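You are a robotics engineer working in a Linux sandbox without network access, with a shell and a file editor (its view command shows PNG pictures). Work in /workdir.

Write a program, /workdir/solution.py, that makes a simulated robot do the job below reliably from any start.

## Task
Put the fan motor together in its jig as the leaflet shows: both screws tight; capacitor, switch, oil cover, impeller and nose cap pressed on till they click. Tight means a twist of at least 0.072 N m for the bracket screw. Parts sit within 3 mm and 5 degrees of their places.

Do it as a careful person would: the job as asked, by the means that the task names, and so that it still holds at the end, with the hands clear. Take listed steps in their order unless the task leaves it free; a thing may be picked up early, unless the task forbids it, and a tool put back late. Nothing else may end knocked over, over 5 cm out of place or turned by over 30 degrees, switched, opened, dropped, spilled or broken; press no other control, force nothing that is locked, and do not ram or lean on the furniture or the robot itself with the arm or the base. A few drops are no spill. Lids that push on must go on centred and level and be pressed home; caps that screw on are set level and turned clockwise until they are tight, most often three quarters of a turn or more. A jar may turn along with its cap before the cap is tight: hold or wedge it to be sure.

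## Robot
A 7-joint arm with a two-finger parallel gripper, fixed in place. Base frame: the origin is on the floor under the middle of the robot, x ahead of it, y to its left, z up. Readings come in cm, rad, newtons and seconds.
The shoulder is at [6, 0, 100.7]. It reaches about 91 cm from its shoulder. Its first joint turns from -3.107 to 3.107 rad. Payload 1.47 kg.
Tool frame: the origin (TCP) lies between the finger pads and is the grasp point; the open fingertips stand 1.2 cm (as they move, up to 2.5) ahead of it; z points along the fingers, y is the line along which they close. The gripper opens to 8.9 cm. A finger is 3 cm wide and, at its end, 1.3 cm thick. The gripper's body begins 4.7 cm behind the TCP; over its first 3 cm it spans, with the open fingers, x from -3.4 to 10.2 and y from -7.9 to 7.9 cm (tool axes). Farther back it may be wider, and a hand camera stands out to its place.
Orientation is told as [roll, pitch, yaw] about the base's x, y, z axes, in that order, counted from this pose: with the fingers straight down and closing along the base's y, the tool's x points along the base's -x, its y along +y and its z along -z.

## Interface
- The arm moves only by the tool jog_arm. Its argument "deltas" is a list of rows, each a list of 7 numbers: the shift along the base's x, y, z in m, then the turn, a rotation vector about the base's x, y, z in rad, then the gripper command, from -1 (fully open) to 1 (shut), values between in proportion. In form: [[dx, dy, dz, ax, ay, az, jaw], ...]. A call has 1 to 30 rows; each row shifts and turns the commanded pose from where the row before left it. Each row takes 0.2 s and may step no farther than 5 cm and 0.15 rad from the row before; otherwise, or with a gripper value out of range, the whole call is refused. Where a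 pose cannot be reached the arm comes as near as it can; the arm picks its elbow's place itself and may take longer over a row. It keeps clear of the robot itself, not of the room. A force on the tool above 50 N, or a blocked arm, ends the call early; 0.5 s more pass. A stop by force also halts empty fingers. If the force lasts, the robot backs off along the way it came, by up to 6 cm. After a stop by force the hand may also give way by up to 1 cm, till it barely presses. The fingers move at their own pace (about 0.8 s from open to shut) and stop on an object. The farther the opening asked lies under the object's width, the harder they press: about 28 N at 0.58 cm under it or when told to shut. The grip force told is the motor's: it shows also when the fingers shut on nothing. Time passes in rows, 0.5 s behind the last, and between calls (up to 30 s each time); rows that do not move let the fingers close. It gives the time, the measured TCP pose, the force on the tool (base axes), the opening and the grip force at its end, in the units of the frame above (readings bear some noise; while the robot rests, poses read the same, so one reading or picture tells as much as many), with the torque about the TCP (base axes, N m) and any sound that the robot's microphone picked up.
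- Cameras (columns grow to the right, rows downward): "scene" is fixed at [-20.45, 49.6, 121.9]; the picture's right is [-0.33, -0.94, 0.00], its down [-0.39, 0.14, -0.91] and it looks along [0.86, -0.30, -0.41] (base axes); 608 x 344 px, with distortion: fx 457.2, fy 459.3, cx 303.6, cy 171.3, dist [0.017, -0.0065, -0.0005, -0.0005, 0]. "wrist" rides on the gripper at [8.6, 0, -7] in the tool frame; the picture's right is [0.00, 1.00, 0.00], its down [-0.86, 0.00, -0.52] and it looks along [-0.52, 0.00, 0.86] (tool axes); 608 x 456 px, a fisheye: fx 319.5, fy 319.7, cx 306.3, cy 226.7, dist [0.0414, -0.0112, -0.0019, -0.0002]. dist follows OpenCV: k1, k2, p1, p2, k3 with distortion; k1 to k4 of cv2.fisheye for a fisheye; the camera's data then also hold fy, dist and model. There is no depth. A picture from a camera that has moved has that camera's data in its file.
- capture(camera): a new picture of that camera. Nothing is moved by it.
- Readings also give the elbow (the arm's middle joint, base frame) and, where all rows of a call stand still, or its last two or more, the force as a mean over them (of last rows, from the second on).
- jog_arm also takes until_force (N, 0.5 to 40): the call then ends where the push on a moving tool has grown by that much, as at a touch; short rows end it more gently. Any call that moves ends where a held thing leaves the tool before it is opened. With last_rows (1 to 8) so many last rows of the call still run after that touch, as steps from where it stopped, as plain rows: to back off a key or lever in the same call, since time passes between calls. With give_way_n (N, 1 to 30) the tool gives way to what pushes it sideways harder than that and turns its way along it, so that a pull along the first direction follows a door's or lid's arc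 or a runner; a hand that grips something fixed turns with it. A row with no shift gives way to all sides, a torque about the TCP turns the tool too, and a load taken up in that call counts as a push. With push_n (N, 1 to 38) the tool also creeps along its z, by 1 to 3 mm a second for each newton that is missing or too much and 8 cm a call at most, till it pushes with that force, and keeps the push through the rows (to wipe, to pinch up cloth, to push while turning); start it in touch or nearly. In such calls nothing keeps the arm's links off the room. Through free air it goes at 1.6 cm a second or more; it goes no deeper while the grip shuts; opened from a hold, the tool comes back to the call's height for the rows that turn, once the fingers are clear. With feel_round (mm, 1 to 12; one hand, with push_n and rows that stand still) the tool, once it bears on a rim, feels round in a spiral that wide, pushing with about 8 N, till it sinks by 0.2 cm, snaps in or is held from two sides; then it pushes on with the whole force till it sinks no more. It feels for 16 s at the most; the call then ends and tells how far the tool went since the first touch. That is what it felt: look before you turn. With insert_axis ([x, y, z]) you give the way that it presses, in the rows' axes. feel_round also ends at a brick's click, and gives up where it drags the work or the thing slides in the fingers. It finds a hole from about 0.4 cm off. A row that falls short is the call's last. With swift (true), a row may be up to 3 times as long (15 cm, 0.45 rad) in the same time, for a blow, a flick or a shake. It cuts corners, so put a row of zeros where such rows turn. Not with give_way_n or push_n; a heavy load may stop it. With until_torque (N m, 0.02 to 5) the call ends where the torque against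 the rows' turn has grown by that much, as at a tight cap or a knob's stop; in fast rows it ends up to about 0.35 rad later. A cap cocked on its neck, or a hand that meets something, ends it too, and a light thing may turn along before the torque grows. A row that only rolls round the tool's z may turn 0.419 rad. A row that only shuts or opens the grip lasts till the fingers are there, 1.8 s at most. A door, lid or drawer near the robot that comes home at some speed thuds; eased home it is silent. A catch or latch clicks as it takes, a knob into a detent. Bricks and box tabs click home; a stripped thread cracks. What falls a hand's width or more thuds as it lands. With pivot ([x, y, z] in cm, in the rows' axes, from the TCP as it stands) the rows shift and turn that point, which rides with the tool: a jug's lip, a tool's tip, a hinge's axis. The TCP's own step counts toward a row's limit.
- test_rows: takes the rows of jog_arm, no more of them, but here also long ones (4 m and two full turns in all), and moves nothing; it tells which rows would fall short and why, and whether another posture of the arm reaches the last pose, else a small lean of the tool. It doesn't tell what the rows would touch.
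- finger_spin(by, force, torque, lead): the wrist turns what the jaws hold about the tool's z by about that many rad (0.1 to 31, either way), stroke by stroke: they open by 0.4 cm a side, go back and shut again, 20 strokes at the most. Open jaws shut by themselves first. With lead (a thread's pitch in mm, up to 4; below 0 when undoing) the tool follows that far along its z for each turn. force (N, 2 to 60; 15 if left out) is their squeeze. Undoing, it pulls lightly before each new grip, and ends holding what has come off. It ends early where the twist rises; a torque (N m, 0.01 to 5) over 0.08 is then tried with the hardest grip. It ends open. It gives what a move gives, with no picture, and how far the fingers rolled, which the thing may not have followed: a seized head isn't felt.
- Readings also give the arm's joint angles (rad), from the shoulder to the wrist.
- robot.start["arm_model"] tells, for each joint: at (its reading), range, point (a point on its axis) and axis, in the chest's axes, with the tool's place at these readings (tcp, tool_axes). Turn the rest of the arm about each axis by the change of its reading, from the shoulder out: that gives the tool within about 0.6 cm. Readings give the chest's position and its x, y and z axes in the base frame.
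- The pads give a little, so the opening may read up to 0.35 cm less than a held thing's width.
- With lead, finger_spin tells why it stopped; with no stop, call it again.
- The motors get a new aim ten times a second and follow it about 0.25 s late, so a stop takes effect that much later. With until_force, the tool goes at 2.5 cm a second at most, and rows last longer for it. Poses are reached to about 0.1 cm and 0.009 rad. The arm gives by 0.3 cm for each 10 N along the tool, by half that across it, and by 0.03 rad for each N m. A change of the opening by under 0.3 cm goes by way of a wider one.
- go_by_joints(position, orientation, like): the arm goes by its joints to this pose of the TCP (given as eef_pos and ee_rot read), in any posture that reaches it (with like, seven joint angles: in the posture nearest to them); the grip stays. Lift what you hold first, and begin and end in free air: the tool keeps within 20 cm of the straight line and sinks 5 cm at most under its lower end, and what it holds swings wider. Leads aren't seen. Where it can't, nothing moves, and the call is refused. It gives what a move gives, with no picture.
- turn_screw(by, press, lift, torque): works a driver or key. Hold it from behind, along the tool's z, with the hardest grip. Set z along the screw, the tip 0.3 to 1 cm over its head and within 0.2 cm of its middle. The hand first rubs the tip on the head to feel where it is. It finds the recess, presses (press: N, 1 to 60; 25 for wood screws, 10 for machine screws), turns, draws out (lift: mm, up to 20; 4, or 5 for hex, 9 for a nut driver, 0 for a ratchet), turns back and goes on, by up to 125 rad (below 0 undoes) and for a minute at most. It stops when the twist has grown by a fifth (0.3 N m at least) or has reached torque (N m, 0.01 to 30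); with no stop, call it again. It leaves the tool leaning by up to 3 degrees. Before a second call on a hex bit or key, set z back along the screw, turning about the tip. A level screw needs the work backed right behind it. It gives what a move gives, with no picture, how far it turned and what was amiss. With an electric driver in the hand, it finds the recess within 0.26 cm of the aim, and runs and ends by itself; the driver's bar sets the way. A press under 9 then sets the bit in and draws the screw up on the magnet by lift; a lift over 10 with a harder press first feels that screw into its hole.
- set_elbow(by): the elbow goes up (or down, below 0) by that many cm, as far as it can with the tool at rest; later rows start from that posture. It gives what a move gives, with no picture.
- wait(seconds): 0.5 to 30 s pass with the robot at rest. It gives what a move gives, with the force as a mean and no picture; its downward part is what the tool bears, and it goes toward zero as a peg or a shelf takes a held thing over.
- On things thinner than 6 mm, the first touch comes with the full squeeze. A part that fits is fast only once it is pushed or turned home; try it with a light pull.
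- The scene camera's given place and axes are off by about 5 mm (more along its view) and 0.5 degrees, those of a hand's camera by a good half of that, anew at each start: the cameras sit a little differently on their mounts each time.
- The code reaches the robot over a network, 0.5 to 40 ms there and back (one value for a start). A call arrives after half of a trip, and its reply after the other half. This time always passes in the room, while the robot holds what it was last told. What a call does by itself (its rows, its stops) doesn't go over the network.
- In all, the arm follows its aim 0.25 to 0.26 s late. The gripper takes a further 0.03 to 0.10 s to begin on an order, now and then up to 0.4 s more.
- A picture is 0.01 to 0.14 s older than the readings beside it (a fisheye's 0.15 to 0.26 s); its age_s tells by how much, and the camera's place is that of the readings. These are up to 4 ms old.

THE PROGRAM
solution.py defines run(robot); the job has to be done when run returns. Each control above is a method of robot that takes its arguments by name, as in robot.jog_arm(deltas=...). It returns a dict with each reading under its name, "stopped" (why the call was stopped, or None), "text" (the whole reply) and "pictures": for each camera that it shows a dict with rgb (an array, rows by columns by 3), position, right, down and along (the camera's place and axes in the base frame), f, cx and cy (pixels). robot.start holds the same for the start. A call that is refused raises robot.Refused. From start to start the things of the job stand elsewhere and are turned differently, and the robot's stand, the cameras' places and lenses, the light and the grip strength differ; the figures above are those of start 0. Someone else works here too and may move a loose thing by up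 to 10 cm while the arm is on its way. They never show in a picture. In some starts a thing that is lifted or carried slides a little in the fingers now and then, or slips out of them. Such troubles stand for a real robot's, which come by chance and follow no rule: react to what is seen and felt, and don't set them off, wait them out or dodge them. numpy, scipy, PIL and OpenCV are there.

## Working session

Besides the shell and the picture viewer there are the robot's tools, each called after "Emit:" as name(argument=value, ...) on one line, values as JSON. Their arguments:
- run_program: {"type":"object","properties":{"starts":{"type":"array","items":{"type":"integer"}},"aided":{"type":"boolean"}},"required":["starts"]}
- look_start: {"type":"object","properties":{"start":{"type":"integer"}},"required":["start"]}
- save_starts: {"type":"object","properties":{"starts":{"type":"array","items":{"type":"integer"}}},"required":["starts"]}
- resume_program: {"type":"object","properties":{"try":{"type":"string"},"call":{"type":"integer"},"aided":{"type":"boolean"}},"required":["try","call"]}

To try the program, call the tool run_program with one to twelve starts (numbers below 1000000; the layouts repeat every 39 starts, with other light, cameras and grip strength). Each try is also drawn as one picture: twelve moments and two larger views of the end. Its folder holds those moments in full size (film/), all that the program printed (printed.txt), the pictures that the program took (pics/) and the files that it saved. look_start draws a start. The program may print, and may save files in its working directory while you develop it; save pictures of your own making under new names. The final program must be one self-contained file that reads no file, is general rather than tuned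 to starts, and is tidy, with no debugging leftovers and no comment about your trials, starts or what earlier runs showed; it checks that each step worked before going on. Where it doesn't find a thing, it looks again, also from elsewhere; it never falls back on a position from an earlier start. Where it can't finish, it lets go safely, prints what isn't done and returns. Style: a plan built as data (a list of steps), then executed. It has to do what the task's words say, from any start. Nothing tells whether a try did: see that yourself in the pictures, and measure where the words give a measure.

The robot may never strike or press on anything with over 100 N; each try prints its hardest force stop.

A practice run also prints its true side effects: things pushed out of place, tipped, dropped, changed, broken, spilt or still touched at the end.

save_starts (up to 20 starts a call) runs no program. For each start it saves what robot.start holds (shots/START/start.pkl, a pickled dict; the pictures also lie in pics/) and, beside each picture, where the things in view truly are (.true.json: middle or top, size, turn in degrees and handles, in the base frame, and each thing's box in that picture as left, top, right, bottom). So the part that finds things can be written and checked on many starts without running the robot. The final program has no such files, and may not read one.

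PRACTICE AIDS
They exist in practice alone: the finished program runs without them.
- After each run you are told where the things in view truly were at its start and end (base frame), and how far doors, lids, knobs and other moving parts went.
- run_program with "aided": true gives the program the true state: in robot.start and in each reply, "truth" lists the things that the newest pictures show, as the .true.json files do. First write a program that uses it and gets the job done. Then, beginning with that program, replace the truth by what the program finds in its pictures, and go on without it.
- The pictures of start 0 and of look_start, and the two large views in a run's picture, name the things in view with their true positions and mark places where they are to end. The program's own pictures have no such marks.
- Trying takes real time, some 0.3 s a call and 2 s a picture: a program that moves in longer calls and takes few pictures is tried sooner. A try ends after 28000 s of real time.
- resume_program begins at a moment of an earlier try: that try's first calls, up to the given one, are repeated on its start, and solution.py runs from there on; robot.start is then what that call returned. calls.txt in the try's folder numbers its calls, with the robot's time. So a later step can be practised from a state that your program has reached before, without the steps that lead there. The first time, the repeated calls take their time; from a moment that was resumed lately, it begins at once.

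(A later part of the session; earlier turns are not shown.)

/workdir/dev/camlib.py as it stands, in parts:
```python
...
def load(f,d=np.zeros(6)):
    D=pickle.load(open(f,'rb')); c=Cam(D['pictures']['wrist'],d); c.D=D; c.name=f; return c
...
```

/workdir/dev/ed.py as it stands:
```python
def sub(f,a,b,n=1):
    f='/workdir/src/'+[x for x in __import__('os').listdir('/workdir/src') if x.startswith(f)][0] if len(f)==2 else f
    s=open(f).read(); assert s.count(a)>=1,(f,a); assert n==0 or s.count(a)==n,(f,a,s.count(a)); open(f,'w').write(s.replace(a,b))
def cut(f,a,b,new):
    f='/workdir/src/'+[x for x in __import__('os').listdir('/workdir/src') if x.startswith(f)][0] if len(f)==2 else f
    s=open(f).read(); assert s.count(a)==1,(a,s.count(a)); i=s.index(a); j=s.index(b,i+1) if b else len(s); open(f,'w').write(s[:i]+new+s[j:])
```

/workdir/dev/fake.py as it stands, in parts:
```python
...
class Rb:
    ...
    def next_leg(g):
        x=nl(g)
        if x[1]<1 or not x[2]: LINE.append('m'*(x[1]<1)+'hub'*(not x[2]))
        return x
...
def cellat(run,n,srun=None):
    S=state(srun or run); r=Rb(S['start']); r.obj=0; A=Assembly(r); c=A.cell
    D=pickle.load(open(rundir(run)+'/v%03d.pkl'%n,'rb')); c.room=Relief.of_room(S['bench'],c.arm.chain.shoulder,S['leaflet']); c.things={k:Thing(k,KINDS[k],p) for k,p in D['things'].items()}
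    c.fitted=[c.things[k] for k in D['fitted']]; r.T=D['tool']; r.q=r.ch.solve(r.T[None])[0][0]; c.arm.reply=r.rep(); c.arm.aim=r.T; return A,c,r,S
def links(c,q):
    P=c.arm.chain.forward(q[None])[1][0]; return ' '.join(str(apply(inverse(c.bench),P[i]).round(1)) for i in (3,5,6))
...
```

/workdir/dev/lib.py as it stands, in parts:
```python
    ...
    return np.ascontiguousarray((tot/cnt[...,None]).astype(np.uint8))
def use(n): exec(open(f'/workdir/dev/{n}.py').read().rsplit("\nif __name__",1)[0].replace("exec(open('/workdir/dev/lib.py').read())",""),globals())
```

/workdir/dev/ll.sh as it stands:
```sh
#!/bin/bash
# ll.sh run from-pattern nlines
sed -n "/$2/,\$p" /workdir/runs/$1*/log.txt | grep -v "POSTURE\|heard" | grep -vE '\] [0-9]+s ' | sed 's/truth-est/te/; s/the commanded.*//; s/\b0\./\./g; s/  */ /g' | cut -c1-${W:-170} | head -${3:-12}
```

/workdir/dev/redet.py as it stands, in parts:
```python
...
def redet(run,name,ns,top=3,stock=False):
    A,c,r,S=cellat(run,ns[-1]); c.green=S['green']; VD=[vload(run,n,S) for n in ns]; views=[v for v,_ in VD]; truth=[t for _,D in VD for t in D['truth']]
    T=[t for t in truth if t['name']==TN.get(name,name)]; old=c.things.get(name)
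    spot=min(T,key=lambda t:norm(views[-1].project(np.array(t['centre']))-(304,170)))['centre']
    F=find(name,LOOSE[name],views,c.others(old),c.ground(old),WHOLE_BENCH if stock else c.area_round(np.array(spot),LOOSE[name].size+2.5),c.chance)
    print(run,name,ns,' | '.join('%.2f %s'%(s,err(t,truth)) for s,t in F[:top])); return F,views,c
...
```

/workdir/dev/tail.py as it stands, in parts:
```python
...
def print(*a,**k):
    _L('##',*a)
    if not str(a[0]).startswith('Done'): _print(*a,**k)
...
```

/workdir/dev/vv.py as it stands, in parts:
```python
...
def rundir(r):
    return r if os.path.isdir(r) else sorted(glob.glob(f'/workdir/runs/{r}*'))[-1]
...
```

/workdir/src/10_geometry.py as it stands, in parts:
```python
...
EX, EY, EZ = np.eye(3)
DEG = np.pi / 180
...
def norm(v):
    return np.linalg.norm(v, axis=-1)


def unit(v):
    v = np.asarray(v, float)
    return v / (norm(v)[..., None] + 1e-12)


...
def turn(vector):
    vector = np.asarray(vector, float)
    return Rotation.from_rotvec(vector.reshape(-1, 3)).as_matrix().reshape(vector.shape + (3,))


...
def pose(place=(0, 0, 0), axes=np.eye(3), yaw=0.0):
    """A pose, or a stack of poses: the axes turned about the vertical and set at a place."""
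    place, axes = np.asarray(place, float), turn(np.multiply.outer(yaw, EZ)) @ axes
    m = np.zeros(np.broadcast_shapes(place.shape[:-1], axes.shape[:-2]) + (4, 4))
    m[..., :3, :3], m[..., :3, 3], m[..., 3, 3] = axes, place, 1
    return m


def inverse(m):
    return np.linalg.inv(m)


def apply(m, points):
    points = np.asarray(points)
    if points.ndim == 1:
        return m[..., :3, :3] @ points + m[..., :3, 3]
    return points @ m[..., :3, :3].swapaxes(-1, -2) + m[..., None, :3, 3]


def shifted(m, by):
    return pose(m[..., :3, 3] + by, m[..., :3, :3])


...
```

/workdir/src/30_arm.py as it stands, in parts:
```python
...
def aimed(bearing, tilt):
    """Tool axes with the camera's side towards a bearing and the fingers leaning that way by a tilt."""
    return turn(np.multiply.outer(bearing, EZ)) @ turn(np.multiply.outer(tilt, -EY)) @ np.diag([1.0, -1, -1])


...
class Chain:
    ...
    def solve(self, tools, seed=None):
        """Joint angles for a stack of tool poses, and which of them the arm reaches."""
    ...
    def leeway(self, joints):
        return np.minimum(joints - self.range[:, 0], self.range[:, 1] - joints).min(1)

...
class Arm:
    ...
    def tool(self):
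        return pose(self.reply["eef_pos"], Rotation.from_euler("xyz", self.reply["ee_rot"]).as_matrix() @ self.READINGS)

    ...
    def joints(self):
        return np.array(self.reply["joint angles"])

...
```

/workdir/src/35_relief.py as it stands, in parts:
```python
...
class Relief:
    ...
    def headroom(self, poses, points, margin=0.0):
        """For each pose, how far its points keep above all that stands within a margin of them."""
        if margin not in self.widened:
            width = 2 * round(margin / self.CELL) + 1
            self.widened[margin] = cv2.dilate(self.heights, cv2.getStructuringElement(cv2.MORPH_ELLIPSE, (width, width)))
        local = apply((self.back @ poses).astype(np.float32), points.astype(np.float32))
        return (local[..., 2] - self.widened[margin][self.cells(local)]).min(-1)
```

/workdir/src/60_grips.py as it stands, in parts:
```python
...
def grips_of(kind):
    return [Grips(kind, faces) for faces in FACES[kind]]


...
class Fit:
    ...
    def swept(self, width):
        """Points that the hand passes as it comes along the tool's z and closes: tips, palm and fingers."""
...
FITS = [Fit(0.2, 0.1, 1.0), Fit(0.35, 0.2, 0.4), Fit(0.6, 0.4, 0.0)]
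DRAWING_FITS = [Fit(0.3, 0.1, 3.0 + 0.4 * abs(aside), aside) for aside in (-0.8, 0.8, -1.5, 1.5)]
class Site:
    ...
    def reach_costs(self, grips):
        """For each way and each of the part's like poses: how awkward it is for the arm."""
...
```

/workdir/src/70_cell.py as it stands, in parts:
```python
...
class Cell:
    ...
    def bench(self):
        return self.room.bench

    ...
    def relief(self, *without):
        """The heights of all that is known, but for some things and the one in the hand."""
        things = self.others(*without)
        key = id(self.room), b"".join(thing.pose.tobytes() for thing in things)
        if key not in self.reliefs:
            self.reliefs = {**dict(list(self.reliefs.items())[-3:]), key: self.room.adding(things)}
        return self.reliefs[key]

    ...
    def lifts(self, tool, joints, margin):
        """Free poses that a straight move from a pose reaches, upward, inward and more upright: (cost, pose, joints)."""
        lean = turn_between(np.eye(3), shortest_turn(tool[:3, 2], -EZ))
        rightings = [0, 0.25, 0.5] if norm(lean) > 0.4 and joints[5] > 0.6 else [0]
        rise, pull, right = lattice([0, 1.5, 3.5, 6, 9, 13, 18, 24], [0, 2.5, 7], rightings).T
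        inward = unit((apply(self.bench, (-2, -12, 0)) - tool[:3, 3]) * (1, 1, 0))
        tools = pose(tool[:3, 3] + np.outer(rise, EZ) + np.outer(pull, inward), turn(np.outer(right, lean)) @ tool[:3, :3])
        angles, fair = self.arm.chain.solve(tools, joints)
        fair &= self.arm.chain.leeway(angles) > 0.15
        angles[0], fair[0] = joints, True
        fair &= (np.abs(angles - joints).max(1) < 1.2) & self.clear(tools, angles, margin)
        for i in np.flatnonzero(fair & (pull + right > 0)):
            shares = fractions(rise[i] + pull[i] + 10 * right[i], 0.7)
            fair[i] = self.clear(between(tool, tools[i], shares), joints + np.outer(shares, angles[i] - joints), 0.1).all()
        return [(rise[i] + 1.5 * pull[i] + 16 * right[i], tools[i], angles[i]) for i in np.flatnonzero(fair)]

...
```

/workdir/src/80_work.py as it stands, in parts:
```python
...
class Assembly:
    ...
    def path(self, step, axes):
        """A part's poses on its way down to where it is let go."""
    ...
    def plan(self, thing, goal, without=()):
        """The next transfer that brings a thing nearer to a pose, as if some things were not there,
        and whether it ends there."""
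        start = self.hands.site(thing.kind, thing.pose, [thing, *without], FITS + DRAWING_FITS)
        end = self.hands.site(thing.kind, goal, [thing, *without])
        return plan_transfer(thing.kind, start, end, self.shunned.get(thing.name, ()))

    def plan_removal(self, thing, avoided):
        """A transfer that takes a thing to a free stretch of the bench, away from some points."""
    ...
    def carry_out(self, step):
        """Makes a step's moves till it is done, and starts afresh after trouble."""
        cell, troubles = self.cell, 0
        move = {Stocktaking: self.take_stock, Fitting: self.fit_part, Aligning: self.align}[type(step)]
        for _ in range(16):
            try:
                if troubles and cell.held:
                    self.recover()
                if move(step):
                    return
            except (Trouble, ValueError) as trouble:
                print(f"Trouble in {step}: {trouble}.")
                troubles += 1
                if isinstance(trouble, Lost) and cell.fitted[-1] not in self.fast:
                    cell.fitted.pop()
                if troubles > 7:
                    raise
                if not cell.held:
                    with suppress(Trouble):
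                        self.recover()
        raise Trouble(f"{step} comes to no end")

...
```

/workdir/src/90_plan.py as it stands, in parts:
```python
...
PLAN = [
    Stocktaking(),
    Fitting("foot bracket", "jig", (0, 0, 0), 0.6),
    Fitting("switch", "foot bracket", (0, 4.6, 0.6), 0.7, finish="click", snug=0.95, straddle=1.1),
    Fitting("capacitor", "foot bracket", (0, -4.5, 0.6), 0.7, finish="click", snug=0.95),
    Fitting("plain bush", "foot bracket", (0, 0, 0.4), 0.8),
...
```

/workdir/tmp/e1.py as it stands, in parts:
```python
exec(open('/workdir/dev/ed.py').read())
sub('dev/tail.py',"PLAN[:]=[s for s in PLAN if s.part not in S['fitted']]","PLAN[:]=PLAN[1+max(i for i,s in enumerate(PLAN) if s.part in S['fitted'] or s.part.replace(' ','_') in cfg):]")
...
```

```bash
cd /workdir; tail -n 40 runs/050_start67/calls.txt | cut -c1-220 | head -24; cat > tmp/t67.py <<'E'
exec(open('/workdir/dev/lib.py').read()); use('redet')
A,c,r,S=cellat('050_start67',50)
D=pickle.load(open(rundir('050_start67')+'/v050.pkl','rb'))
T=D['tool']; hold=D['hold']
cap=c.things['capacitor']; P=T@hold
seat=A.seat(PLAN[3]); dz=P[2,3]-seat[2,3]-.33
T=shifted(T,-dz*EZ); cap.pose=T@hold; c.fitted.append(cap)
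r.w=4.56
for back in (0,2.5,4.5,6.5,10):
    r.T=T@pose(-back*EZ); r.q=r.ch.solve(r.T[None])[0][0]; c.arm.reply=r.rep(); c.arm.aim=r.T
    print(back,r.T[:3,3],r.q.round(2),r.ch.leeway(r.q[None]),[len(c.lifts(r.T,r.q,m)) for m in (1.2,.6)],links(c,r.q))
print(r.ch.range)
E
python tmp/t67.py
```

```text
222 354.1 s go_by_joints
223 357.0 s jog_arm
224 358.0 s wait
225 358.0 s capture
226 359.7 s jog_arm
227 360.4 s jog_arm
228 361.7 s jog_arm
229 364.3 s jog_arm
230 369.5 s jog_arm
231 370.4 s jog_arm
232 371.9 s jog_arm
233 373.3 s jog_arm
234 375.6 s wait
235 376.5 s jog_arm
236 378.0 s jog_arm
237 378.9 s jog_arm
238 381.3 s wait
239 382.2 s jog_arm
240 383.8 s jog_arm
241 384.7 s jog_arm
242 386.7 s wait
243 387.6 s jog_arm
244 390.2 s jog_arm
245 391.2 s jog_arm
0 [47.28  -5.01  79.337] [-0.25  0.53  0.01  2.88 -0.21 -1.19 -0.08] [0.275] [3, 7] [ -0.1 -29.2  49.3] [ -0.7 -31.   14.2] [ -0.  -18.7  14.4]
2.5 [45.288 -4.998 80.848] [-0.28  0.45  0.01  2.97 -0.23 -1.19 -0.08] [0.192] [0, 2] [ -0.1 -31.2  50.8] [ -0.7 -33.   15.7] [ -0.  -20.7  15.9]
4.5 [43.694 -4.988 82.056] [-0.31  0.38  0.01  3.03 -0.25 -1.18 -0.09] [0.127] [0, 0] [ -0.2 -33.1  52. ] [ -0.8 -34.5  16.9] [ -0.1 -22.2  17.1]
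6.5 [42.101 -4.978 83.265] [-0.34  0.29  0.01  3.1  -0.28 -1.16 -0.09] [0.061] [0, 0] [ -0.5 -35.3  53.3] [ -0.8 -36.1  18.1] [ -0.1 -23.8  18.3]
10 [39.312 -4.961 85.379] [-0.43  0.1   0.    3.21 -0.38 -1.08 -0.08] [-0.053] [0, 0] [ -1.5 -40.6  55.3] [ -0.8 -38.9  20.3] [ -0.1 -26.6  20.4]
[[-3.054  3.054]
 [-2.025  2.059]
 [-3.054  3.054]
 [-0.052  3.159]
 [-3.054  3.054]
 [-1.658  3.107]
 [-3.054  3.054]]
```

```bash
cd /workdir; cat > tmp/e.py <<'E'
exec(open('dev/ed.py').read())
sub('70','''        """Free poses that a straight move from a pose reaches, upward, inward and more upright: (cost, pose, joints)."""
''','''        """Free poses that a straight move from a pose reaches, upward, more upright and to where the elbow
        has more room: (cost, pose, joints)."""
''')
sub('70','''norm(lean) > 0.4 and joints[5] > 0.6 else [0]''','''norm(lean) > 0.4 and abs(joints[5]) > 0.6 else [0]''')
sub('70','''        inward = unit((apply(self.bench, (-2, -12, 0)) - tool[:3, 3]) * (1, 1, 0))
        tools = pose(tool[:3, 3] + np.outer(rise, EZ) + np.outer(pull, inward), turn(np.outer(right, lean)) @ tool[:3, :3])
''','''        way = tool[:3, 3] - self.arm.chain.shoulder if joints[3] > 2.7 else apply(self.bench, (-2, -12, 0)) - tool[:3, 3]
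        shifts = np.outer(rise, EZ) + np.outer(pull, unit(way * (1, 1, 0)))
        tools = pose(tool[:3, 3] + shifts, turn(np.outer(right, lean)) @ tool[:3, :3])
''')
E
python tmp/e.py; cat >> tmp/t67.py <<'E'
for back in (2.5,4.5,6.5):
    r.T=T@pose(-back*EZ); r.q=r.ch.solve(r.T[None])[0][0]; c.arm.reply=r.rep(); c.arm.aim=r.T
    g=c.bench@pose((-2,-6,24),aimed(90*DEG,0.)); q=r.ch.solve(g[None])[0][0]
    try:
        (up,down),m,last=c.next_leg((g,q)); print(back,m,last,up[0],up[1][:3,3],up[2].round(2))
    except NoWay as e: print(back,e)
E
python tmp/t67.py
```

```text
0 [47.28  -5.01  79.337] [-0.25  0.53  0.01  2.88 -0.21 -1.19 -0.08] [0.275] [17, 29] [ -0.1 -29.2  49.3] [ -0.7 -31.   14.2] [ -0.  -18.7  14.4]
2.5 [45.288 -4.998 80.848] [-0.28  0.45  0.01  2.97 -0.23 -1.19 -0.08] [0.192] [11, 29] [ -0.1 -31.2  50.8] [ -0.7 -33.   15.7] [ -0.  -20.7  15.9]
4.5 [43.694 -4.988 82.056] [-0.31  0.38  0.01  3.03 -0.25 -1.18 -0.09] [0.127] [9, 23] [ -0.2 -33.1  52. ] [ -0.8 -34.5  16.9] [ -0.1 -22.2  17.1]
6.5 [42.101 -4.978 83.265] [-0.34  0.29  0.01  3.1  -0.28 -1.16 -0.09] [0.061] [0, 0] [ -0.5 -35.3  53.3] [ -0.8 -36.1  18.1] [ -0.1 -23.8  18.3]
10 [39.312 -4.961 85.379] [-0.43  0.1   0.    3.21 -0.38 -1.08 -0.08] [-0.053] [0, 0] [ -1.5 -40.6  55.3] [ -0.8 -38.9  20.3] [ -0.1 -26.6  20.4]
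[[-3.054  3.054]
 [-2.025  2.059]
 [-3.054  3.054]
 [-0.052  3.159]
 [-3.054  3.054]
 [-1.658  3.107]
 [-3.054  3.054]]
2.5 1.2 True 12.75 [47.768 -5.312 89.848] [-0.32 -0.07 -0.01  2.98 -0.4  -0.71  0.11]
4.5 1.2 True 13.75 [46.173 -5.315 88.056] [-0.29 -0.19 -0.14  2.89 -0.88 -0.31  0.51]
6.5 there is no free way to a pose
```

```bash
cd /workdir; cat > tmp/e.py <<'E'
exec(open('dev/ed.py').read())
sub('80','''                if not cell.held:
                    with suppress(Trouble):''','''                if not cell.held and not isinstance(trouble, NoWay):
                    with suppress(Trouble):''')
E
python tmp/e.py; grep -n "class \(NoWay\|Trouble\|Slip\|Lost\)" -A2 src/10_geometry.py; SZ=300 python dev/vv.py 050_start65 27:capac:5 28:capac:5 30:switch:5 29:capac:5
```

```text
23:class Trouble(Exception):
24-    """Something did not go as it should."""
25-
--
27:class NoWay(Trouble):
28-    """A move cannot be made."""
29-
--
31:class Slip(Trouble):
32-    """What the fingers held has left them."""
33-
--
35:class Lost(Trouble):
36-    """A part is not where it was put."""
37-
```

View /workdir/tmp/a.png

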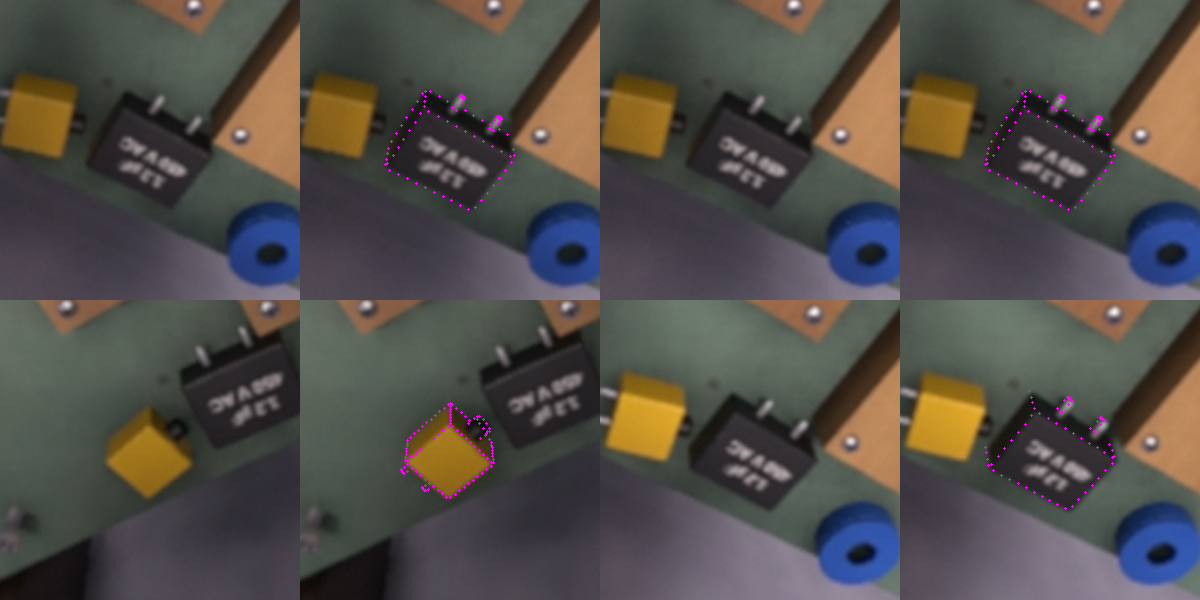

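```bash
cd /workdir; cat > tmp/t65.py <<'E'
exec(open('/workdir/dev/lib.py').read()); use('redet')
redet('050_start65','capacitor',[27,28])
F,views,c=redet('050_start65','capacitor',[27,30])
A,c,r,S=cellat('050_start65',30)
cap,sw=c.things['capacitor'],c.things['switch']
cap.pose=F[0][1].pose
for t in (cap,sw): print(t.name,apply(inverse(c.bench),t.middle),(inverse(c.bench)@t.pose)[:3,:3].T.round(2).tolist())
for t in c.loose: print(t.name,apply(inverse(c.bench),t.middle).round(1),end='; ')
def show(tr,t):
    if not tr.grips: return 'none'
    T=inverse(c.bench)@tr.poses[0]@tr.grip
    return 'cost %.1f w %.2f z %s x %s fit %s'%(tr.cost,tr.grips.width,T[:3,2].round(2),T[:3,0].round(2),tr.fits[0])
print()
for t in (cap,sw):
    t0=time.time(); print(t.name,show(A.plan_removal(t,[t.middle]),t),time.time()-t0)
print(show(A.plan(sw,A.seat(PLAN[2]),[cap])[0],sw))
print(c.arm.chain.shoulder, apply(inverse(c.bench),c.arm.chain.shoulder))
E
python tmp/t65.py
```

```text
050_start65 capacitor [27, 28] 0.38 tilt 89.0 te [-0.07  0.05  0.21] tilt 90 | 0.37 tilt 90.0 te [ 0.04  0.01 -0.01] tilt 90 | 0.33 tilt 90.0 te [-0.38  0.51 -0.01] tilt 90
050_start65 capacitor [27, 30] 0.44 tilt 90.0 te [ 0.   -0.02 -0.01] tilt 90 | 0.44 tilt 90.0 te [ 0.   -0.02 -0.01] tilt 90 | 0.44 tilt 90.0 te [-0.01 -0.02 -0.01] tilt 90
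capacitor [26.849  6.623  0.71 ] [[0.03, 1.0, 0.0], [-0.0, -0.0, 1.0], [1.0, -0.03, 0.0]]
switch [27.394  2.922  0.75 ] [[-0.97, -0.23, -0.0], [-0.0, -0.0, 1.0], [-0.23, 0.97, 0.0]]
impeller [-2.2 16.3  0.7]; oil cover [28.2 12.5  0.6]; spacer [11.9 -5.1  0.5]; screwdriver [12.2 20.3  1.6]; stator [-16.3  10.7   1.8]; top bracket [-22.2  19.    0.8]; rotor [22.8 -4.4  3.8]; flanged bush [17.6 -5.5  1. ]; plain bush [-8.  -9.4  0.8]; switch [27.4  2.9  0.8]; capacitor [26.8  6.6  0.7]; nose cap [15.1 -0.5  0.8]; first screw [-8.5  4.4  1.2]; second screw [27.5 -2.9  1.2]; 
capacitor none 3.2148165702819824
switch none 2.5616910457611084
cost 3.4 w 3.17 z [ 0.25  0.06 -0.97] x [-0.94 -0.22 -0.26] fit Fit(gap=0.6, margin=0.4, cost=0.0, aside=0.0)
[  6.01    0.009 100.7  ] [-10.782 -54.736  26.7  ]
```

```bash
cd /workdir; cat > tmp/t65.py <<'E'
exec(open('/workdir/dev/lib.py').read()); use('redet')
A,c,r,S=cellat('050_start65',30)
cap,sw=c.things['capacitor'],c.things['switch']
if not os.path.exists('tmp/cap65.pkl'): pickle.dump(redet('050_start65','capacitor',[27,30])[0][0][1].pose,open('tmp/cap65.pkl','wb'))
cap.pose=pickle.load(open('tmp/cap65.pkl','rb'))
B=inverse(c.bench)
def dbg(t):
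  site=A.hands.site(t.kind,t.pose,[t],FITS+DRAWING_FITS)
  for g in grips_of(t.kind):
    rc=site.reach_costs(g); print(t.name,'w',g.width,'ways ok',np.isfinite(rc).sum())
    for w,k in zip(*np.nonzero(np.isfinite(rc))):
        idx=np.flatnonzero(g.way==w)
        if not len(idx): continue
        tools=site.poses[k]@g.poses[idx]; tips,palm,swept=FITS[0].swept(g.width)
        H=np.array([site.relief.headroom(tools,p,m)-a for p,m,a in ((tips,.1,.1),(palm,.2,.3),(swept,.1,.1))])
        i=H.min(0).argmax(); T=B@tools[i]
        print('   z',T[:3,2].round(2),'x',T[:3,0].round(2),'rc %.1f'%rc[w,k],'room',H[:,i].round(2),'palm umax %.1f'%apply(T,palm)[:,0].max())
dbg(cap); dbg(sw)
E
python tmp/t65.py
```

```text
050_start65 capacitor [27, 30] 0.44 tilt 90.0 te [ 0.   -0.02 -0.01] tilt 90 | 0.44 tilt 90.0 te [ 0.   -0.02 -0.01] tilt 90 | 0.44 tilt 90.0 te [-0.01 -0.02 -0.01] tilt 90
capacitor w 3.36 ways ok 14
   z [ 0.26 -0.01 -0.97] x [ 0.97 -0.03  0.26] rc 0.2 room [-1.55  4.54 -1.55] palm umax 34.2
   z [ 0.38 -0.01 -0.92] x [ 0.92 -0.03  0.38] rc 0.2 room [-0.29  3.83 -0.29] palm umax 33.9
   z [ 0.5  -0.01 -0.87] x [ 0.87 -0.02  0.5 ] rc 0.3 room [-0.37  3.54 -0.37] palm umax 32.1
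   z [ 0.61 -0.02 -0.79] x [ 0.79 -0.02  0.61] rc 0.5 room [-0.09  3.   -0.15] palm umax 30.4
   z [ 0.71 -0.02 -0.71] x [ 0.71 -0.02  0.71] rc 0.6 room [-0.28  2.22 -0.28] palm umax 28.6
   z [ 0.79 -0.02 -0.61] x [ 0.61 -0.02  0.79] rc 0.8 room [-0.28  1.32 -0.38] palm umax 26.8
   z [ 0.87 -0.02 -0.5 ] x [ 0.5  -0.01  0.87] rc 1.0 room [-0.26  0.07 -0.57] palm umax 24.6
   z [ 0.92 -0.03 -0.38] x [ 0.38 -0.01  0.92] rc 1.2 room [-0.57 -0.8  -0.57] palm umax 24.8
   z [ 0.79 -0.02 -0.61] x [-0.61  0.02 -0.79] rc 0.8 room [-0.55 -3.47 -0.55] palm umax 25.4
   z [ 0.71 -0.02 -0.71] x [-0.71  0.02 -0.71] rc 0.6 room [-0.51 -1.75 -0.51] palm umax 24.9
   z [ 0.61 -0.02 -0.79] x [-0.79  0.02 -0.61] rc 0.5 room [-0.09 -0.12 -0.15] palm umax 25.6
   z [ 0.5  -0.01 -0.87] x [-0.87  0.02 -0.5 ] rc 0.3 room [-0.37  1.38 -0.37] palm umax 26.5
   z [ 0.38 -0.01 -0.92] x [-0.92  0.03 -0.38] rc 0.2 room [-0.29  3.2  -0.29] palm umax 27.9
   z [ 0.26 -0.01 -0.97] x [-0.97  0.03 -0.26] rc 0.2 room [-0.38  3.95 -0.38] palm umax 29.8
capacitor w 1.42 ways ok 0
capacitor w 3.17 ways ok 8
   z [ 0.02  0.71 -0.71] x [-0.02 -0.71 -0.71] rc 0.6 room [  -1.66 -190.08   -1.66] palm umax 32.8
   z [ 0.02  0.61 -0.79] x [-0.02 -0.79 -0.61] rc 0.6 room [  -1.56 -187.31   -1.56] palm umax 32.9
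   z [ 0.01  0.5  -0.87] x [-0.02 -0.87 -0.5 ] rc 0.4 room [  -1.33 -177.74   -1.33] palm umax 32.9
   z [ 0.01  0.38 -0.92] x [-0.03 -0.92 -0.38] rc 0.3 room [-1.47 -1.01 -1.47] palm umax 32.9
   z [ 0.02  0.71 -0.71] x [-0.02 -0.71 -0.71] rc 0.6 room [  -1.66 -190.08   -1.66] palm umax 32.8
   z [ 0.02  0.61 -0.79] x [-0.02 -0.79 -0.61] rc 0.6 room [  -1.56 -187.31   -1.56] palm umax 32.9
   z [ 0.01  0.5  -0.87] x [-0.02 -0.87 -0.5 ] rc 0.4 room [  -1.33 -177.74   -1.33] palm umax 32.9
   z [ 0.01  0.38 -0.92] x [-0.03 -0.92 -0.38] rc 0.3 room [-1.47 -1.01 -1.47] palm umax 32.9
capacitor w 3.17 ways ok 8
   z [ 0.01  0.38 -0.92] x [0.03 0.92 0.38] rc 0.2 room [-1.47  4.32 -1.47] palm umax 32.9
   z [ 0.01  0.5  -0.87] x [0.02 0.87 0.5 ] rc 0.4 room [  -1.33 -179.17   -1.33] palm umax 32.9
   z [ 0.02  0.61 -0.79] x [0.02 0.79 0.61] rc 0.6 room [  -1.56 -187.31   -1.56] palm umax 32.9
   z [ 0.02  0.71 -0.71] x [0.02 0.71 0.71] rc 0.7 room [  -1.66 -190.08   -1.66] palm umax 32.8
   z [ 0.01  0.38 -0.92] x [0.03 0.92 0.38] rc 0.2 room [-1.47  4.32 -1.47] palm umax 32.9
   z [ 0.01  0.5  -0.87] x [0.02 0.87 0.5 ] rc 0.4 room [  -1.33 -179.17   -1.33] palm umax 32.9
   z [ 0.02  0.61 -0.79] x [0.02 0.79 0.61] rc 0.6 room [  -1.56 -187.31   -1.56] palm umax 32.9
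   z [ 0.02  0.71 -0.71] x [0.02 0.71 0.71] rc 0.7 room [  -1.66 -190.08   -1.66] palm umax 32.8
switch w 2.0 ways ok 2
   z [-0.14  0.59 -0.79] x [-0.18  0.77  0.61] rc 0.5 room [   1.08 -194.7     1.08] palm umax 36.6
   z [-0.14  0.59 -0.79] x [ 0.18 -0.77 -0.61] rc 0.5 room [   1.08 -197.82    1.08] palm umax 36.6
switch w 1.5 ways ok 0
switch w 3.17 ways ok 12
   z [ 0.25  0.06 -0.97] x [0.94 0.22 0.26] rc 0.1 room [  -1.26 -188.38   -1.26] palm umax 35.5
   z [ 0.37  0.09 -0.92] x [0.9  0.22 0.38] rc 0.2 room [-1.3  -3.63 -2.03] palm umax 34.0
   z [ 0.49  0.12 -0.87] x [0.84 0.2  0.5 ] rc 0.4 room [-1.53 -4.08 -2.46] palm umax 33.1
   z [ 0.59  0.14 -0.79] x [0.77 0.18 0.61] rc 0.5 room [-1.27 -3.49 -1.27] palm umax 32.6
   z [ 0.69  0.16 -0.71] x [0.69 0.16 0.71] rc 0.7 room [-1.21 -4.43 -4.3 ] palm umax 30.4
   z [ 0.77  0.18 -0.61] x [0.59 0.14 0.79] rc 0.8 room [-1.25 -6.06 -6.45] palm umax 28.1
   z [ 0.25  0.06 -0.97] x [0.94 0.22 0.26] rc 0.1 room [  -1.26 -188.38   -1.26] palm umax 35.5
   z [ 0.37  0.09 -0.92] x [0.9  0.22 0.38] rc 0.2 room [-1.3  -3.63 -2.03] palm umax 34.0
   z [ 0.49  0.12 -0.87] x [0.84 0.2  0.5 ] rc 0.4 room [-1.53 -4.08 -2.46] palm umax 33.1
   z [ 0.59  0.14 -0.79] x [0.77 0.18 0.61] rc 0.5 room [-1.27 -3.49 -1.27] palm umax 32.6
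   z [ 0.69  0.16 -0.71] x [0.69 0.16 0.71] rc 0.7 room [-1.21 -4.43 -4.3 ] palm umax 30.4
   z [ 0.77  0.18 -0.61] x [0.59 0.14 0.79] rc 0.8 room [-1.25 -6.06 -6.45] palm umax 28.1
switch w 3.17 ways ok 12
   z [ 0.77  0.18 -0.61] x [-0.59 -0.14 -0.79] rc 0.8 room [-1.25 -6.06 -6.45] palm umax 25.9
   z [ 0.69  0.16 -0.71] x [-0.69 -0.16 -0.71] rc 0.6 room [-1.21 -4.43 -4.3 ] palm umax 27.3
   z [ 0.59  0.14 -0.79] x [-0.77 -0.18 -0.61] rc 0.5 room [-1.27 -3.49 -1.27] palm umax 28.7
   z [ 0.49  0.12 -0.87] x [-0.84 -0.2  -0.5 ] rc 0.4 room [-1.41 -3.42 -1.41] palm umax 29.8
   z [ 0.37  0.09 -0.92] x [-0.9  -0.22 -0.38] rc 0.3 room [-1.   -1.02 -1.  ] palm umax 30.6
   z [ 0.25  0.06 -0.97] x [-0.94 -0.22 -0.26] rc 0.2 room [-0.98  3.48 -0.98] palm umax 31.7
   z [ 0.77  0.18 -0.61] x [-0.59 -0.14 -0.79] rc 0.8 room [-1.25 -6.06 -6.45] palm umax 25.9
   z [ 0.69  0.16 -0.71] x [-0.69 -0.16 -0.71] rc 0.6 room [-1.21 -4.43 -4.3 ] palm umax 27.3
   z [ 0.59  0.14 -0.79] x [-0.77 -0.18 -0.61] rc 0.5 room [-1.27 -3.49 -1.27] palm umax 28.7
   z [ 0.49  0.12 -0.87] x [-0.84 -0.2  -0.5 ] rc 0.4 room [-1.41 -3.42 -1.41] palm umax 29.8
   z [ 0.37  0.09 -0.92] x [-0.9  -0.22 -0.38] rc 0.3 room [-1.   -1.02 -1.  ] palm umax 30.6
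   z [ 0.25  0.06 -0.97] x [-0.94 -0.22 -0.26] rc 0.2 room [-0.98  3.48 -0.98] palm umax 31.7
```

```bash
cd /workdir; dev/ll.sh 050_start64 "Done: fitting the plain" 12; SZ=300 NORAW=1 python dev/vv.py 050_start64 56:foot:9 57:foot:9 58:foot:9 59:foot:9 60:foot:9 61:foot:9 62:foot:9 63:foot:9
```

```text
 [238] ## Done: fitting the plain bush.
 [244] examine stator v53 True .33 [-20.21 6.88 1.77] tilt .0 te [ .03 -. .03] tilt 0
 [244] pick stator cost 1.3 w 5.58 tilts [0, 0] gaps .6 .0 .6 to [.04 .09 2.55] q7 [1.5 1.5]
 [254] gripped v55 look .66 fit .61 n 290 tilt .0 te [.06 .01 .01] tilt 0
 [257] hold v56 w 5.59 True steady .84 slid .84 swung .35 moved [-. . .] [ . . -.] tilt .1 te [-.02 .03 .02] tilt 0
 [259] STOP go_by_joints the held thing left the tool; 
 [259] ## Trouble in fitting the stator: the held thing left the tool; 
 [268] examine stator v58 False .08 [-.27 .48 8.13] tilt .8 te [ .16 1.43 -2.14] tilt 59
 [283] examine stator v63 False .04 [-.27 .48 8.13] tilt .8 te [ .16 1.43 -2.14] tilt 59
 [289] examine stator v65 False .04 [-.27 .48 8.13] tilt .8 te [ .16 1.43 -2.14] tilt 59
 [295] examine stator v67 False .04 [-.27 .48 8.13] tilt .8 te [ .16 1.43 -2.14] tilt 59
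 [301] examine stator v69 False .03 [-.27 .48 8.13] tilt .8 te [ .16 1.43 -2.14] tilt 59
```

View /workdir/tmp/a.png

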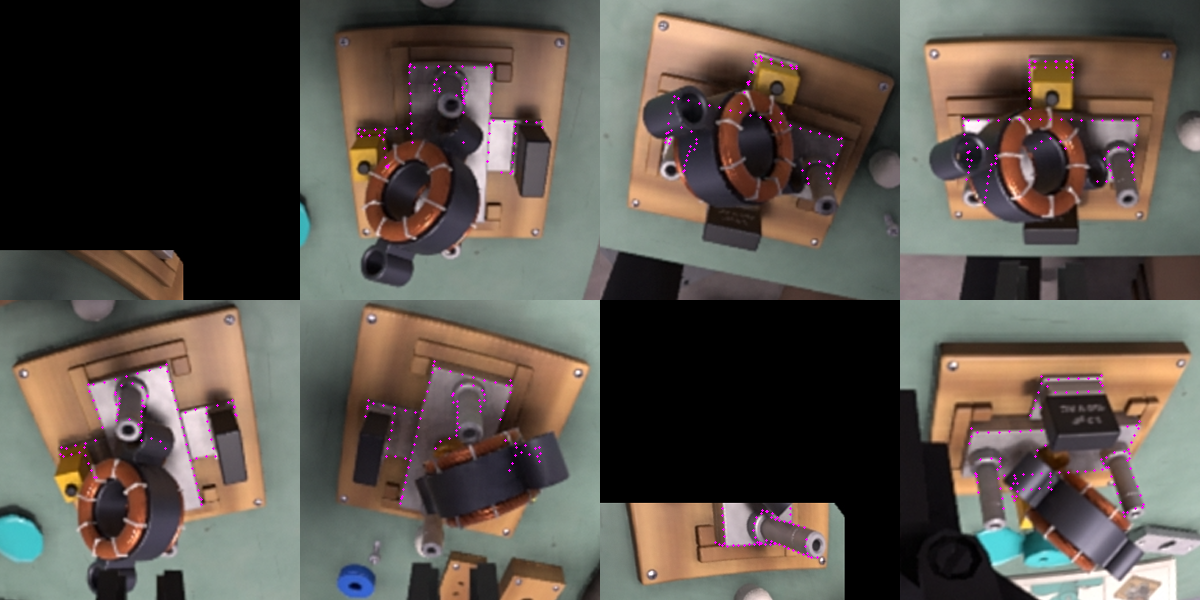

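```bash
cd /workdir; cat src/20_kit.py; sed -n 60,133p src/40_view.py
```

```text
# ---------------------------------------------------------------- the kit

TABLE = 74.0
BENCH_FRONT, BENCH_RIGHT = -11.4, 30.0

# Each colour is a stretch in (log red/green, log blue/green), counted from the bench top's, and its spread.
PALETTE = {
    "bench": ((-0.02, -0.02), (0.01, 0.0), 0.03),
    "grey": ((0.11, 0.07), (0.2, 0.12), 0.035),
    "wood": ((0.3, -0.12), (0.47, -0.33), 0.055),
    "copper": ((0.35, 0.02), (0.8, -0.35), 0.07),
    "brass": ((0.22, -0.4), (0.5, -1.5), 0.11),
    "red": ((0.65, 0.05), (2.2, 0.1), 0.08),
    "blue": ((-0.05, 0.35), (-0.6, 1.0), 0.1),
    "teal": ((-0.22, 0.09), (-1.4, 0.09), 0.04),
    "green": ((-0.15, -0.25), (-0.5, -0.7), 0.09),
}


@dataclass(eq=False)
class Kind:
    """What a kind of thing looks like and how it can lie."""
    shape: Shape
    colours: tuple = ()
    downs: tuple = ((0, 0, -1),)    # its own directions that can point down when it rests, the commonest first
    folds: int = 1                  # how many ways round its z are alike; 0 for a round thing
    reversible: bool = False        # the same upside down
    marks: tuple = ()               # spots of another colour
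    tinted: Shape = None            # the pieces that have the colours, if not all have them

    @cached_property
    def middle(self):
        return EZ * (self.tinted or self.shape).skin(0.1)[:, 2].mean()

    @cached_property
    def size(self):
        return norm(self.shape.skin(0.3) - self.middle).max()

    @cached_property
    def probes(self):
        """Points on the thing, and points just outside it."""
        shape = self.tinted or self.shape
        chance, skin = np.random.default_rng(0), shape.skin(0.1)
        for x, y, radius, _, _ in shape.bores:
            skin = skin[np.hypot(skin[:, 0] - x, skin[:, 1] - y) > radius * (radius > 0.5)]
        around = chance.uniform(skin.min(0) - 0.7, skin.max(0) + 0.7, (6000, 3))
        away = cKDTree(skin).query(around)[0]
        around = around[(away > 0.3) & (away < 0.7) & (shape.distance(around) > 0)]
        return chance.choice(skin, 140, replace=False).astype(np.float32), around[:140].astype(np.float32)


def corner_screws(x, y, top):
    return [(sx * (x - 0.6), sy * (y - 0.6), 0.26, top - 0.05, top + 0.02) for sx in (-1, 1) for sy in (-1, 1)]


def pair(x, y, radius, z0, z1, middle=0.0):
    return [(middle - x, y, radius, z0, z1), (middle + x, y, radius, z0, z1)]


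def tube(radius, bore, height):
    return Shape(rods=[(0, 0, radius, 0, height)], bores=[(0, 0, bore, 0, height)])


UPRIGHT, UPENDED, SIDEWAYS = (0, 0, -1), (0, 0, 1), (0, -1, 0)
BLADE = np.array([(1.5, 0.9, 1.1), (3.4, 2.6, 1.17), (4.38, 3.04, 1.14), (5.7, 2.5, 1.06), (6.57, 0.93, 0.76),
                  (6.57, -0.93, 0.53), (5.7, -2.5, 0.33), (4.38, -3.04, 0.2), (3.4, -2.6, 0.19), (1.5, -0.9, 0.2)])

JIG = Kind(Shape([(-6.98, 6.98, -6.47, 6.47, 0, 1.2)] + mirrored([
    (1.38, 6, 2.36, 3.24, 1.2, 1.8), (5.14, 6, -3.25, 2.36, 1.2, 1.8), (4.02, 5.14, -3.25, -2.35, 1.2, 1.8)]),
    bores=corner_screws(6.98, 6.47, 1.2)))
HOLDER = Kind(Shape([(-7.52, 7.52, -2.27, 2.27, 0, 2.07)], pair(2.15, 0, 0.36, 2.07, 3.04, 2.64),
                    [(-4.52, 0, 0.55, 0, 2.07)] + corner_screws(7.5, 2.25, 2.07)))
STRIP = Kind(Shape([(-6.02, 6.02, -1.52, 1.52, 0, 1.17)], bores=corner_screws(6, 1.5, 1.17)
                   + pair(0.7, 0, 0.21, 0, 1.17, -2.73) + pair(0.5, 0, 0.21, 0, 1.17, 3.15)))
SCREWDRIVER = Kind(Shape(rods=[(0, 0, 1.52, 1.75, 5.9), (0, 0, 1.19, 7.9, 10), (0, 0, 0.27, 10, 19), (0, 0, 0.27, 19, 20.1)],
                         lumps=[(0, 0, 1.33, 5.9, 7.9)], balls=[(1.45, 1.5), (20.13, 0.27)]),
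                   ("green",), ((0, -1, 0.068),), 0, marks=(((0, 0, 4), "grey"), ((0, 0, 13), "grey"), ((0, 0, 17), "grey")),
                   tinted=Shape(rods=[(0, 0, 1.3, 0.2, 1.7), (0, 0, 1.19, 8, 10.1)]))
FOOT = Kind(Shape(
    [(-4.98, 4.98, -2.19, 2.19, 0, 1.21), (-1.67, 1.67, -5.37, -2.19, 0, 0.42), (-1.52, 1.52, -5.31, -3.68, 0.42, 1.28),
     (-1.18, 1.18, 2.19, 5.38, 0, 0.42), (-1.12, 1.12, 3.81, 5.38, 0.42, 1.28)],
    pair(4, 0, 0.59, 1.97, 5.59) + pair(4, 0, 0.86, 1.21, 1.97),
    [(0, 0, 0.94, 0.4, 1.21)] + pair(4, 0, 0.23, 4, 5.59) + pair(0.71, -4.5, 0.22, 0.6, 1.28)
    + pair(0.5, 4.6, 0.22, 0.6, 1.28)),
    ("grey", "brass"), (UPRIGHT, (0, 0.63, 0.78), (0, -0.63, 0.78)), marks=(((0, 4.6, 1), "brass"), ((0, -4.5, 1), "grey")))
CAPACITOR = Kind(Shape([(-1.68, 1.68, -0.71, 0.71, 0.68, 3.17)], pair(0.7, 0, 0.08, 0, 0.68)),
                 ("grey",), (SIDEWAYS, (1, 0, 0), UPENDED), 2, marks=(((-0.7, 0, 0.2), "speck"), ((0.7, 0, 0.2), "speck")))
SWITCH = Kind(Shape([(-1, 1, -0.75, 0.75, 0.68, 2.67)], pair(0.5, 0, 0.08, 0, 0.68) + [(0, 0, 0.31, 2.67, 3.17)]),
              ("brass",), (SIDEWAYS, (1, 0, 0)), 2,
              marks=(((0, 0, 3), "grey"), ((-0.5, 0, 0.2), "speck"), ((0.5, 0, 0.2), "speck")))
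PLAIN_BUSH = Kind(tube(0.87, 0.55, 1.6), ("brass",), (UPRIGHT, SIDEWAYS), 0, True)
STATOR = Kind(Shape(rods=pair(4, 0, 0.94, 0.47, 3.0),
                    lumps=[(0, 0, 2.72, 0.47, 3.06)] + [(x, y, 0.3, 0, 3.55) for x, y, _ in 2.15 * ring(np.arange(8) * 45 * DEG)],
                    bores=pair(4, 0, 0.72, 0.47, 3.0) + [(0, 0, 1.55, 0.3, 3.25), (0, 0, 2.67, 0.3, 3.25)]),
              ("grey", "copper"), (UPRIGHT, SIDEWAYS), 2, True, (((0, 2.1, 3.3), "copper"), ((0, -2.1, 3.3), "copper")))
ROTOR = Kind(Shape(rods=[(0, 0, 0.5, 0, 1.63), (0, 0, 1.35, 1.63, 3.84), (0, 0, 0.49, 3.84, 7.32),
                         (0, 0, 0.29, 7.32, 10.6)]), ("grey",), (UPRIGHT, SIDEWAYS, (0, -1, 0.157)), 0)
SPACER = Kind(tube(0.8, 0.53, 1.02), ("red",), (UPRIGHT, SIDEWAYS), 0, True)
TOP_BRACKET = Kind(Shape([(-5, 5, -1.5, 1.5, 0.55, 1.33)], lumps=pair(4, 0, 0.9, 0, 0.55),
                         bores=[(0, 0, 0.91, 0.55, 1.33)] + pair(4, 0, 0.32, 0.55, 1.33)),
                   ("grey",), (UPRIGHT, UPENDED, SIDEWAYS), 2)
SCREW = Kind(Shape(rods=[(0, 0, 0.24, 0.08, 1.63), (0, 0, 0.43, 1.63, 1.99)], lumps=[(0, 0, 0.2, 0, 0.08)]),
             ("speck",), (UPRIGHT, UPENDED, (0, -1, -0.123)), 0)
FLANGED_BUSH = Kind(Shape(rods=[(0, 0, 0.84, 0, 0.9), (0, 0, 1.25, 0.9, 1.71)], bores=[(0, 0, 0.54, 0, 1.71)]),
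                    ("brass",), (UPRIGHT, UPENDED, SIDEWAYS, (0, -1, -0.45)), 0)
OIL_COVER = Kind(Shape(rods=[(0, 0, 1.6, 0, 1.22)], bores=[(0, 0, 0.53, 0.85, 1.22), (0, 0, 1.32, 0, 0.85)]),
                 ("blue",), (UPRIGHT, UPENDED, SIDEWAYS), 0)
IMPELLER = Kind(Shape(rods=[(0, 0, 1.6, 0, 2.18)], bores=[(0, 0, 0.37, 0, 2.18)],
                      sheets=[BLADE @ turn(EZ * a * DEG).T for a in (0, 120, 240)]), ("teal",), (UPRIGHT, UPENDED), 3)
NOSE_CAP = Kind(Shape(rods=[(0, 0, 1.11, 0, 1.1)], balls=[(1.08, 1.06)]), ("grey",), (UPRIGHT, SIDEWAYS), 0)

FIXTURES = {"jig": (JIG, (0, 0)), "holder": (HOLDER, (17.535, 9.99)), "strip": (STRIP, (16.53, 4.29))}

# The loose things, in the order in which they are looked for: a found one explains its part of the pictures.
LOOSE = {"impeller": IMPELLER, "oil cover": OIL_COVER, "spacer": SPACER, "foot bracket": FOOT,
         "screwdriver": SCREWDRIVER, "stator": STATOR, "top bracket": TOP_BRACKET, "rotor": ROTOR,
         "flanged bush": FLANGED_BUSH, "plain bush": PLAIN_BUSH, "switch": SWITCH, "capacitor": CAPACITOR, "nose cap": NOSE_CAP,
         "first screw": SCREW, "second screw": SCREW}
        root = np.sqrt(cv2.GaussianBlur(self.rgb.astype(np.float32), (0, 0), 0.6) + 10)
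        return 2 * root - root.mean(-1, keepdims=True)

    @cached_property
    def clear(self):
        """1 where a pixel shows the room, 0 where it shows the hand."""
        height, width = self.rgb.shape[:2]
        mask = self.shows(np.stack(np.meshgrid(np.arange(width), np.arange(height)), -1)).astype(np.uint8)
        if self.tool is not None:
            self.blot(mask, self.tool, self.fingers.pieces, 9)
        return mask.astype(np.float32)

    def blot(self, mask, place, pieces, rim):
        """Clears the pixels of a mask that convex pieces cover, and a rim round them."""
        for piece in pieces:
            pixels = self.project(apply(place, (piece[:, None] + piece).reshape(-1, 3) / 2))
            outline = cv2.convexHull(pixels.round().astype(np.int32))
            cv2.fillConvexPoly(mask, outline, 0)
            cv2.polylines(mask, [outline], True, 0, rim)

    @cached_property
    def logs(self):
        """Per pixel: log brightness, log red over green and log blue over green."""
        red, green, blue = np.log(cv2.GaussianBlur(self.rgb.astype(np.float32), (0, 0), 0.8) + 6).transpose(2, 0, 1)
        return np.stack([(red + green + blue) / 3, red - green, blue - green], -1)

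    def paint(self, bench, green, leaflet):
        """Works out how likely each pixel is of each colour, given the bench top's own green."""
        hue, odds = self.logs[..., 1:] - green[1:].astype(np.float32), {}
        grain = 0.012 * np.exp(green[0] - self.logs[..., 0]).astype(np.float32)
        for name, (start, end, spread) in PALETTE.items():
            start, way = np.float32(start), np.float32(end) - np.float32(start)
            off = hue - start - ((hue - start) @ way / (way @ way)).clip(0, 1)[..., None] * way
            odds[name] = (1 + (off ** 2).sum(-1) / (4 * (spread ** 2 + grain ** 2))) ** -4
        total = sum(odds.values()) + 1e-3
        self.colours = {name: value / total for name, value in odds.items()}
        top = np.ones(total.shape, np.uint8)
        for u, row in lattice(np.arange(BENCH_RIGHT, -50, -5), range(8)):
            tile = lattice((u - 5, u), (row / 8, (row + 1) / 8), (0,))
            tile[:, 1] = BENCH_FRONT + tile[:, 1] * (leaflet[0] + leaflet[1] * tile[:, 0] - BENCH_FRONT)
            self.blot(top, bench, [tile], 1)
        self.beyond = top.astype(np.float32)
        unusual = 0
        for width in (17, 31):
            usual = np.log(cv2.medianBlur(self.rgb, width).astype(np.float32) + 6)
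            odd = self.logs - np.stack([usual.mean(-1), usual[..., 0] - usual[..., 1], usual[..., 2] - usual[..., 1]], -1)
            unusual = np.maximum(unusual, (norm(odd * np.float32([1, 3, 3])) / 0.25 - 0.4).clip(0, 1))
        pale = self.colours["grey"] + 0.5 * (self.colours["bench"] + self.colours["wood"] + self.colours["copper"])
        self.colours["speck"] = cv2.GaussianBlur(unusual * pale, (0, 0), 1.0)
        self.colours["grey"] *= 1 - 0.55 * self.beyond * (1 - 0.6 * unusual)

    def flatten(self, image, points):
        """An image's values at a sheet of points, and how much they count."""
        pixels = self.project(points)
        return self.sample(image, pixels), self.sample(self.clear, pixels)

    def nearest_edges(self, points, tangents, reach):
        """For points on edges: how many pixels off the picture's edge lies, how sure that is,
        and how that offset changes as the point moves."""
        pixels = self.project(points)
        slopes = np.stack([self.project(points + 0.01 * axis) - pixels for axis in np.eye(3)], -1) / 0.01
        along = unit((slopes @ tangents[..., None])[..., 0])
        across = along[:, ::-1] * (-1, 1)
        half = max(2, int(2.5 * reach))
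        steps = np.arange(-half - 1, half + 1.01, 0.5)
        line = pixels[:, None] + across[:, None] * steps[:, None]
        profile = sum(self.sample(self.tones, line + k * along[:, None], cv2.INTER_CUBIC) for k in (-1, 0, 1)) / 3
        change = norm(profile[:, 2:] - profile[:, :-2])
        before, here, after, steps = change[:, :-2], change[:, 1:-1], change[:, 2:], steps[2:-2]
        merit = ((here >= after) & (here > before)) * here.clip(0, 1) * np.exp(-0.5 * (steps / reach) ** 2)
        best = np.arange(len(points)), merit.argmax(1)
        offset = steps[best[1]] + 0.25 * (before - after)[best] / (before - 2 * here + after)[best].clip(None, -1e-6)
        weight = (merit[best] > 0) * ((here[best] - 0.12) / 0.5).clip(0, 1)
        return offset.clip(-half, half), weight, (across[:, None] @ slopes)[:, 0]
```

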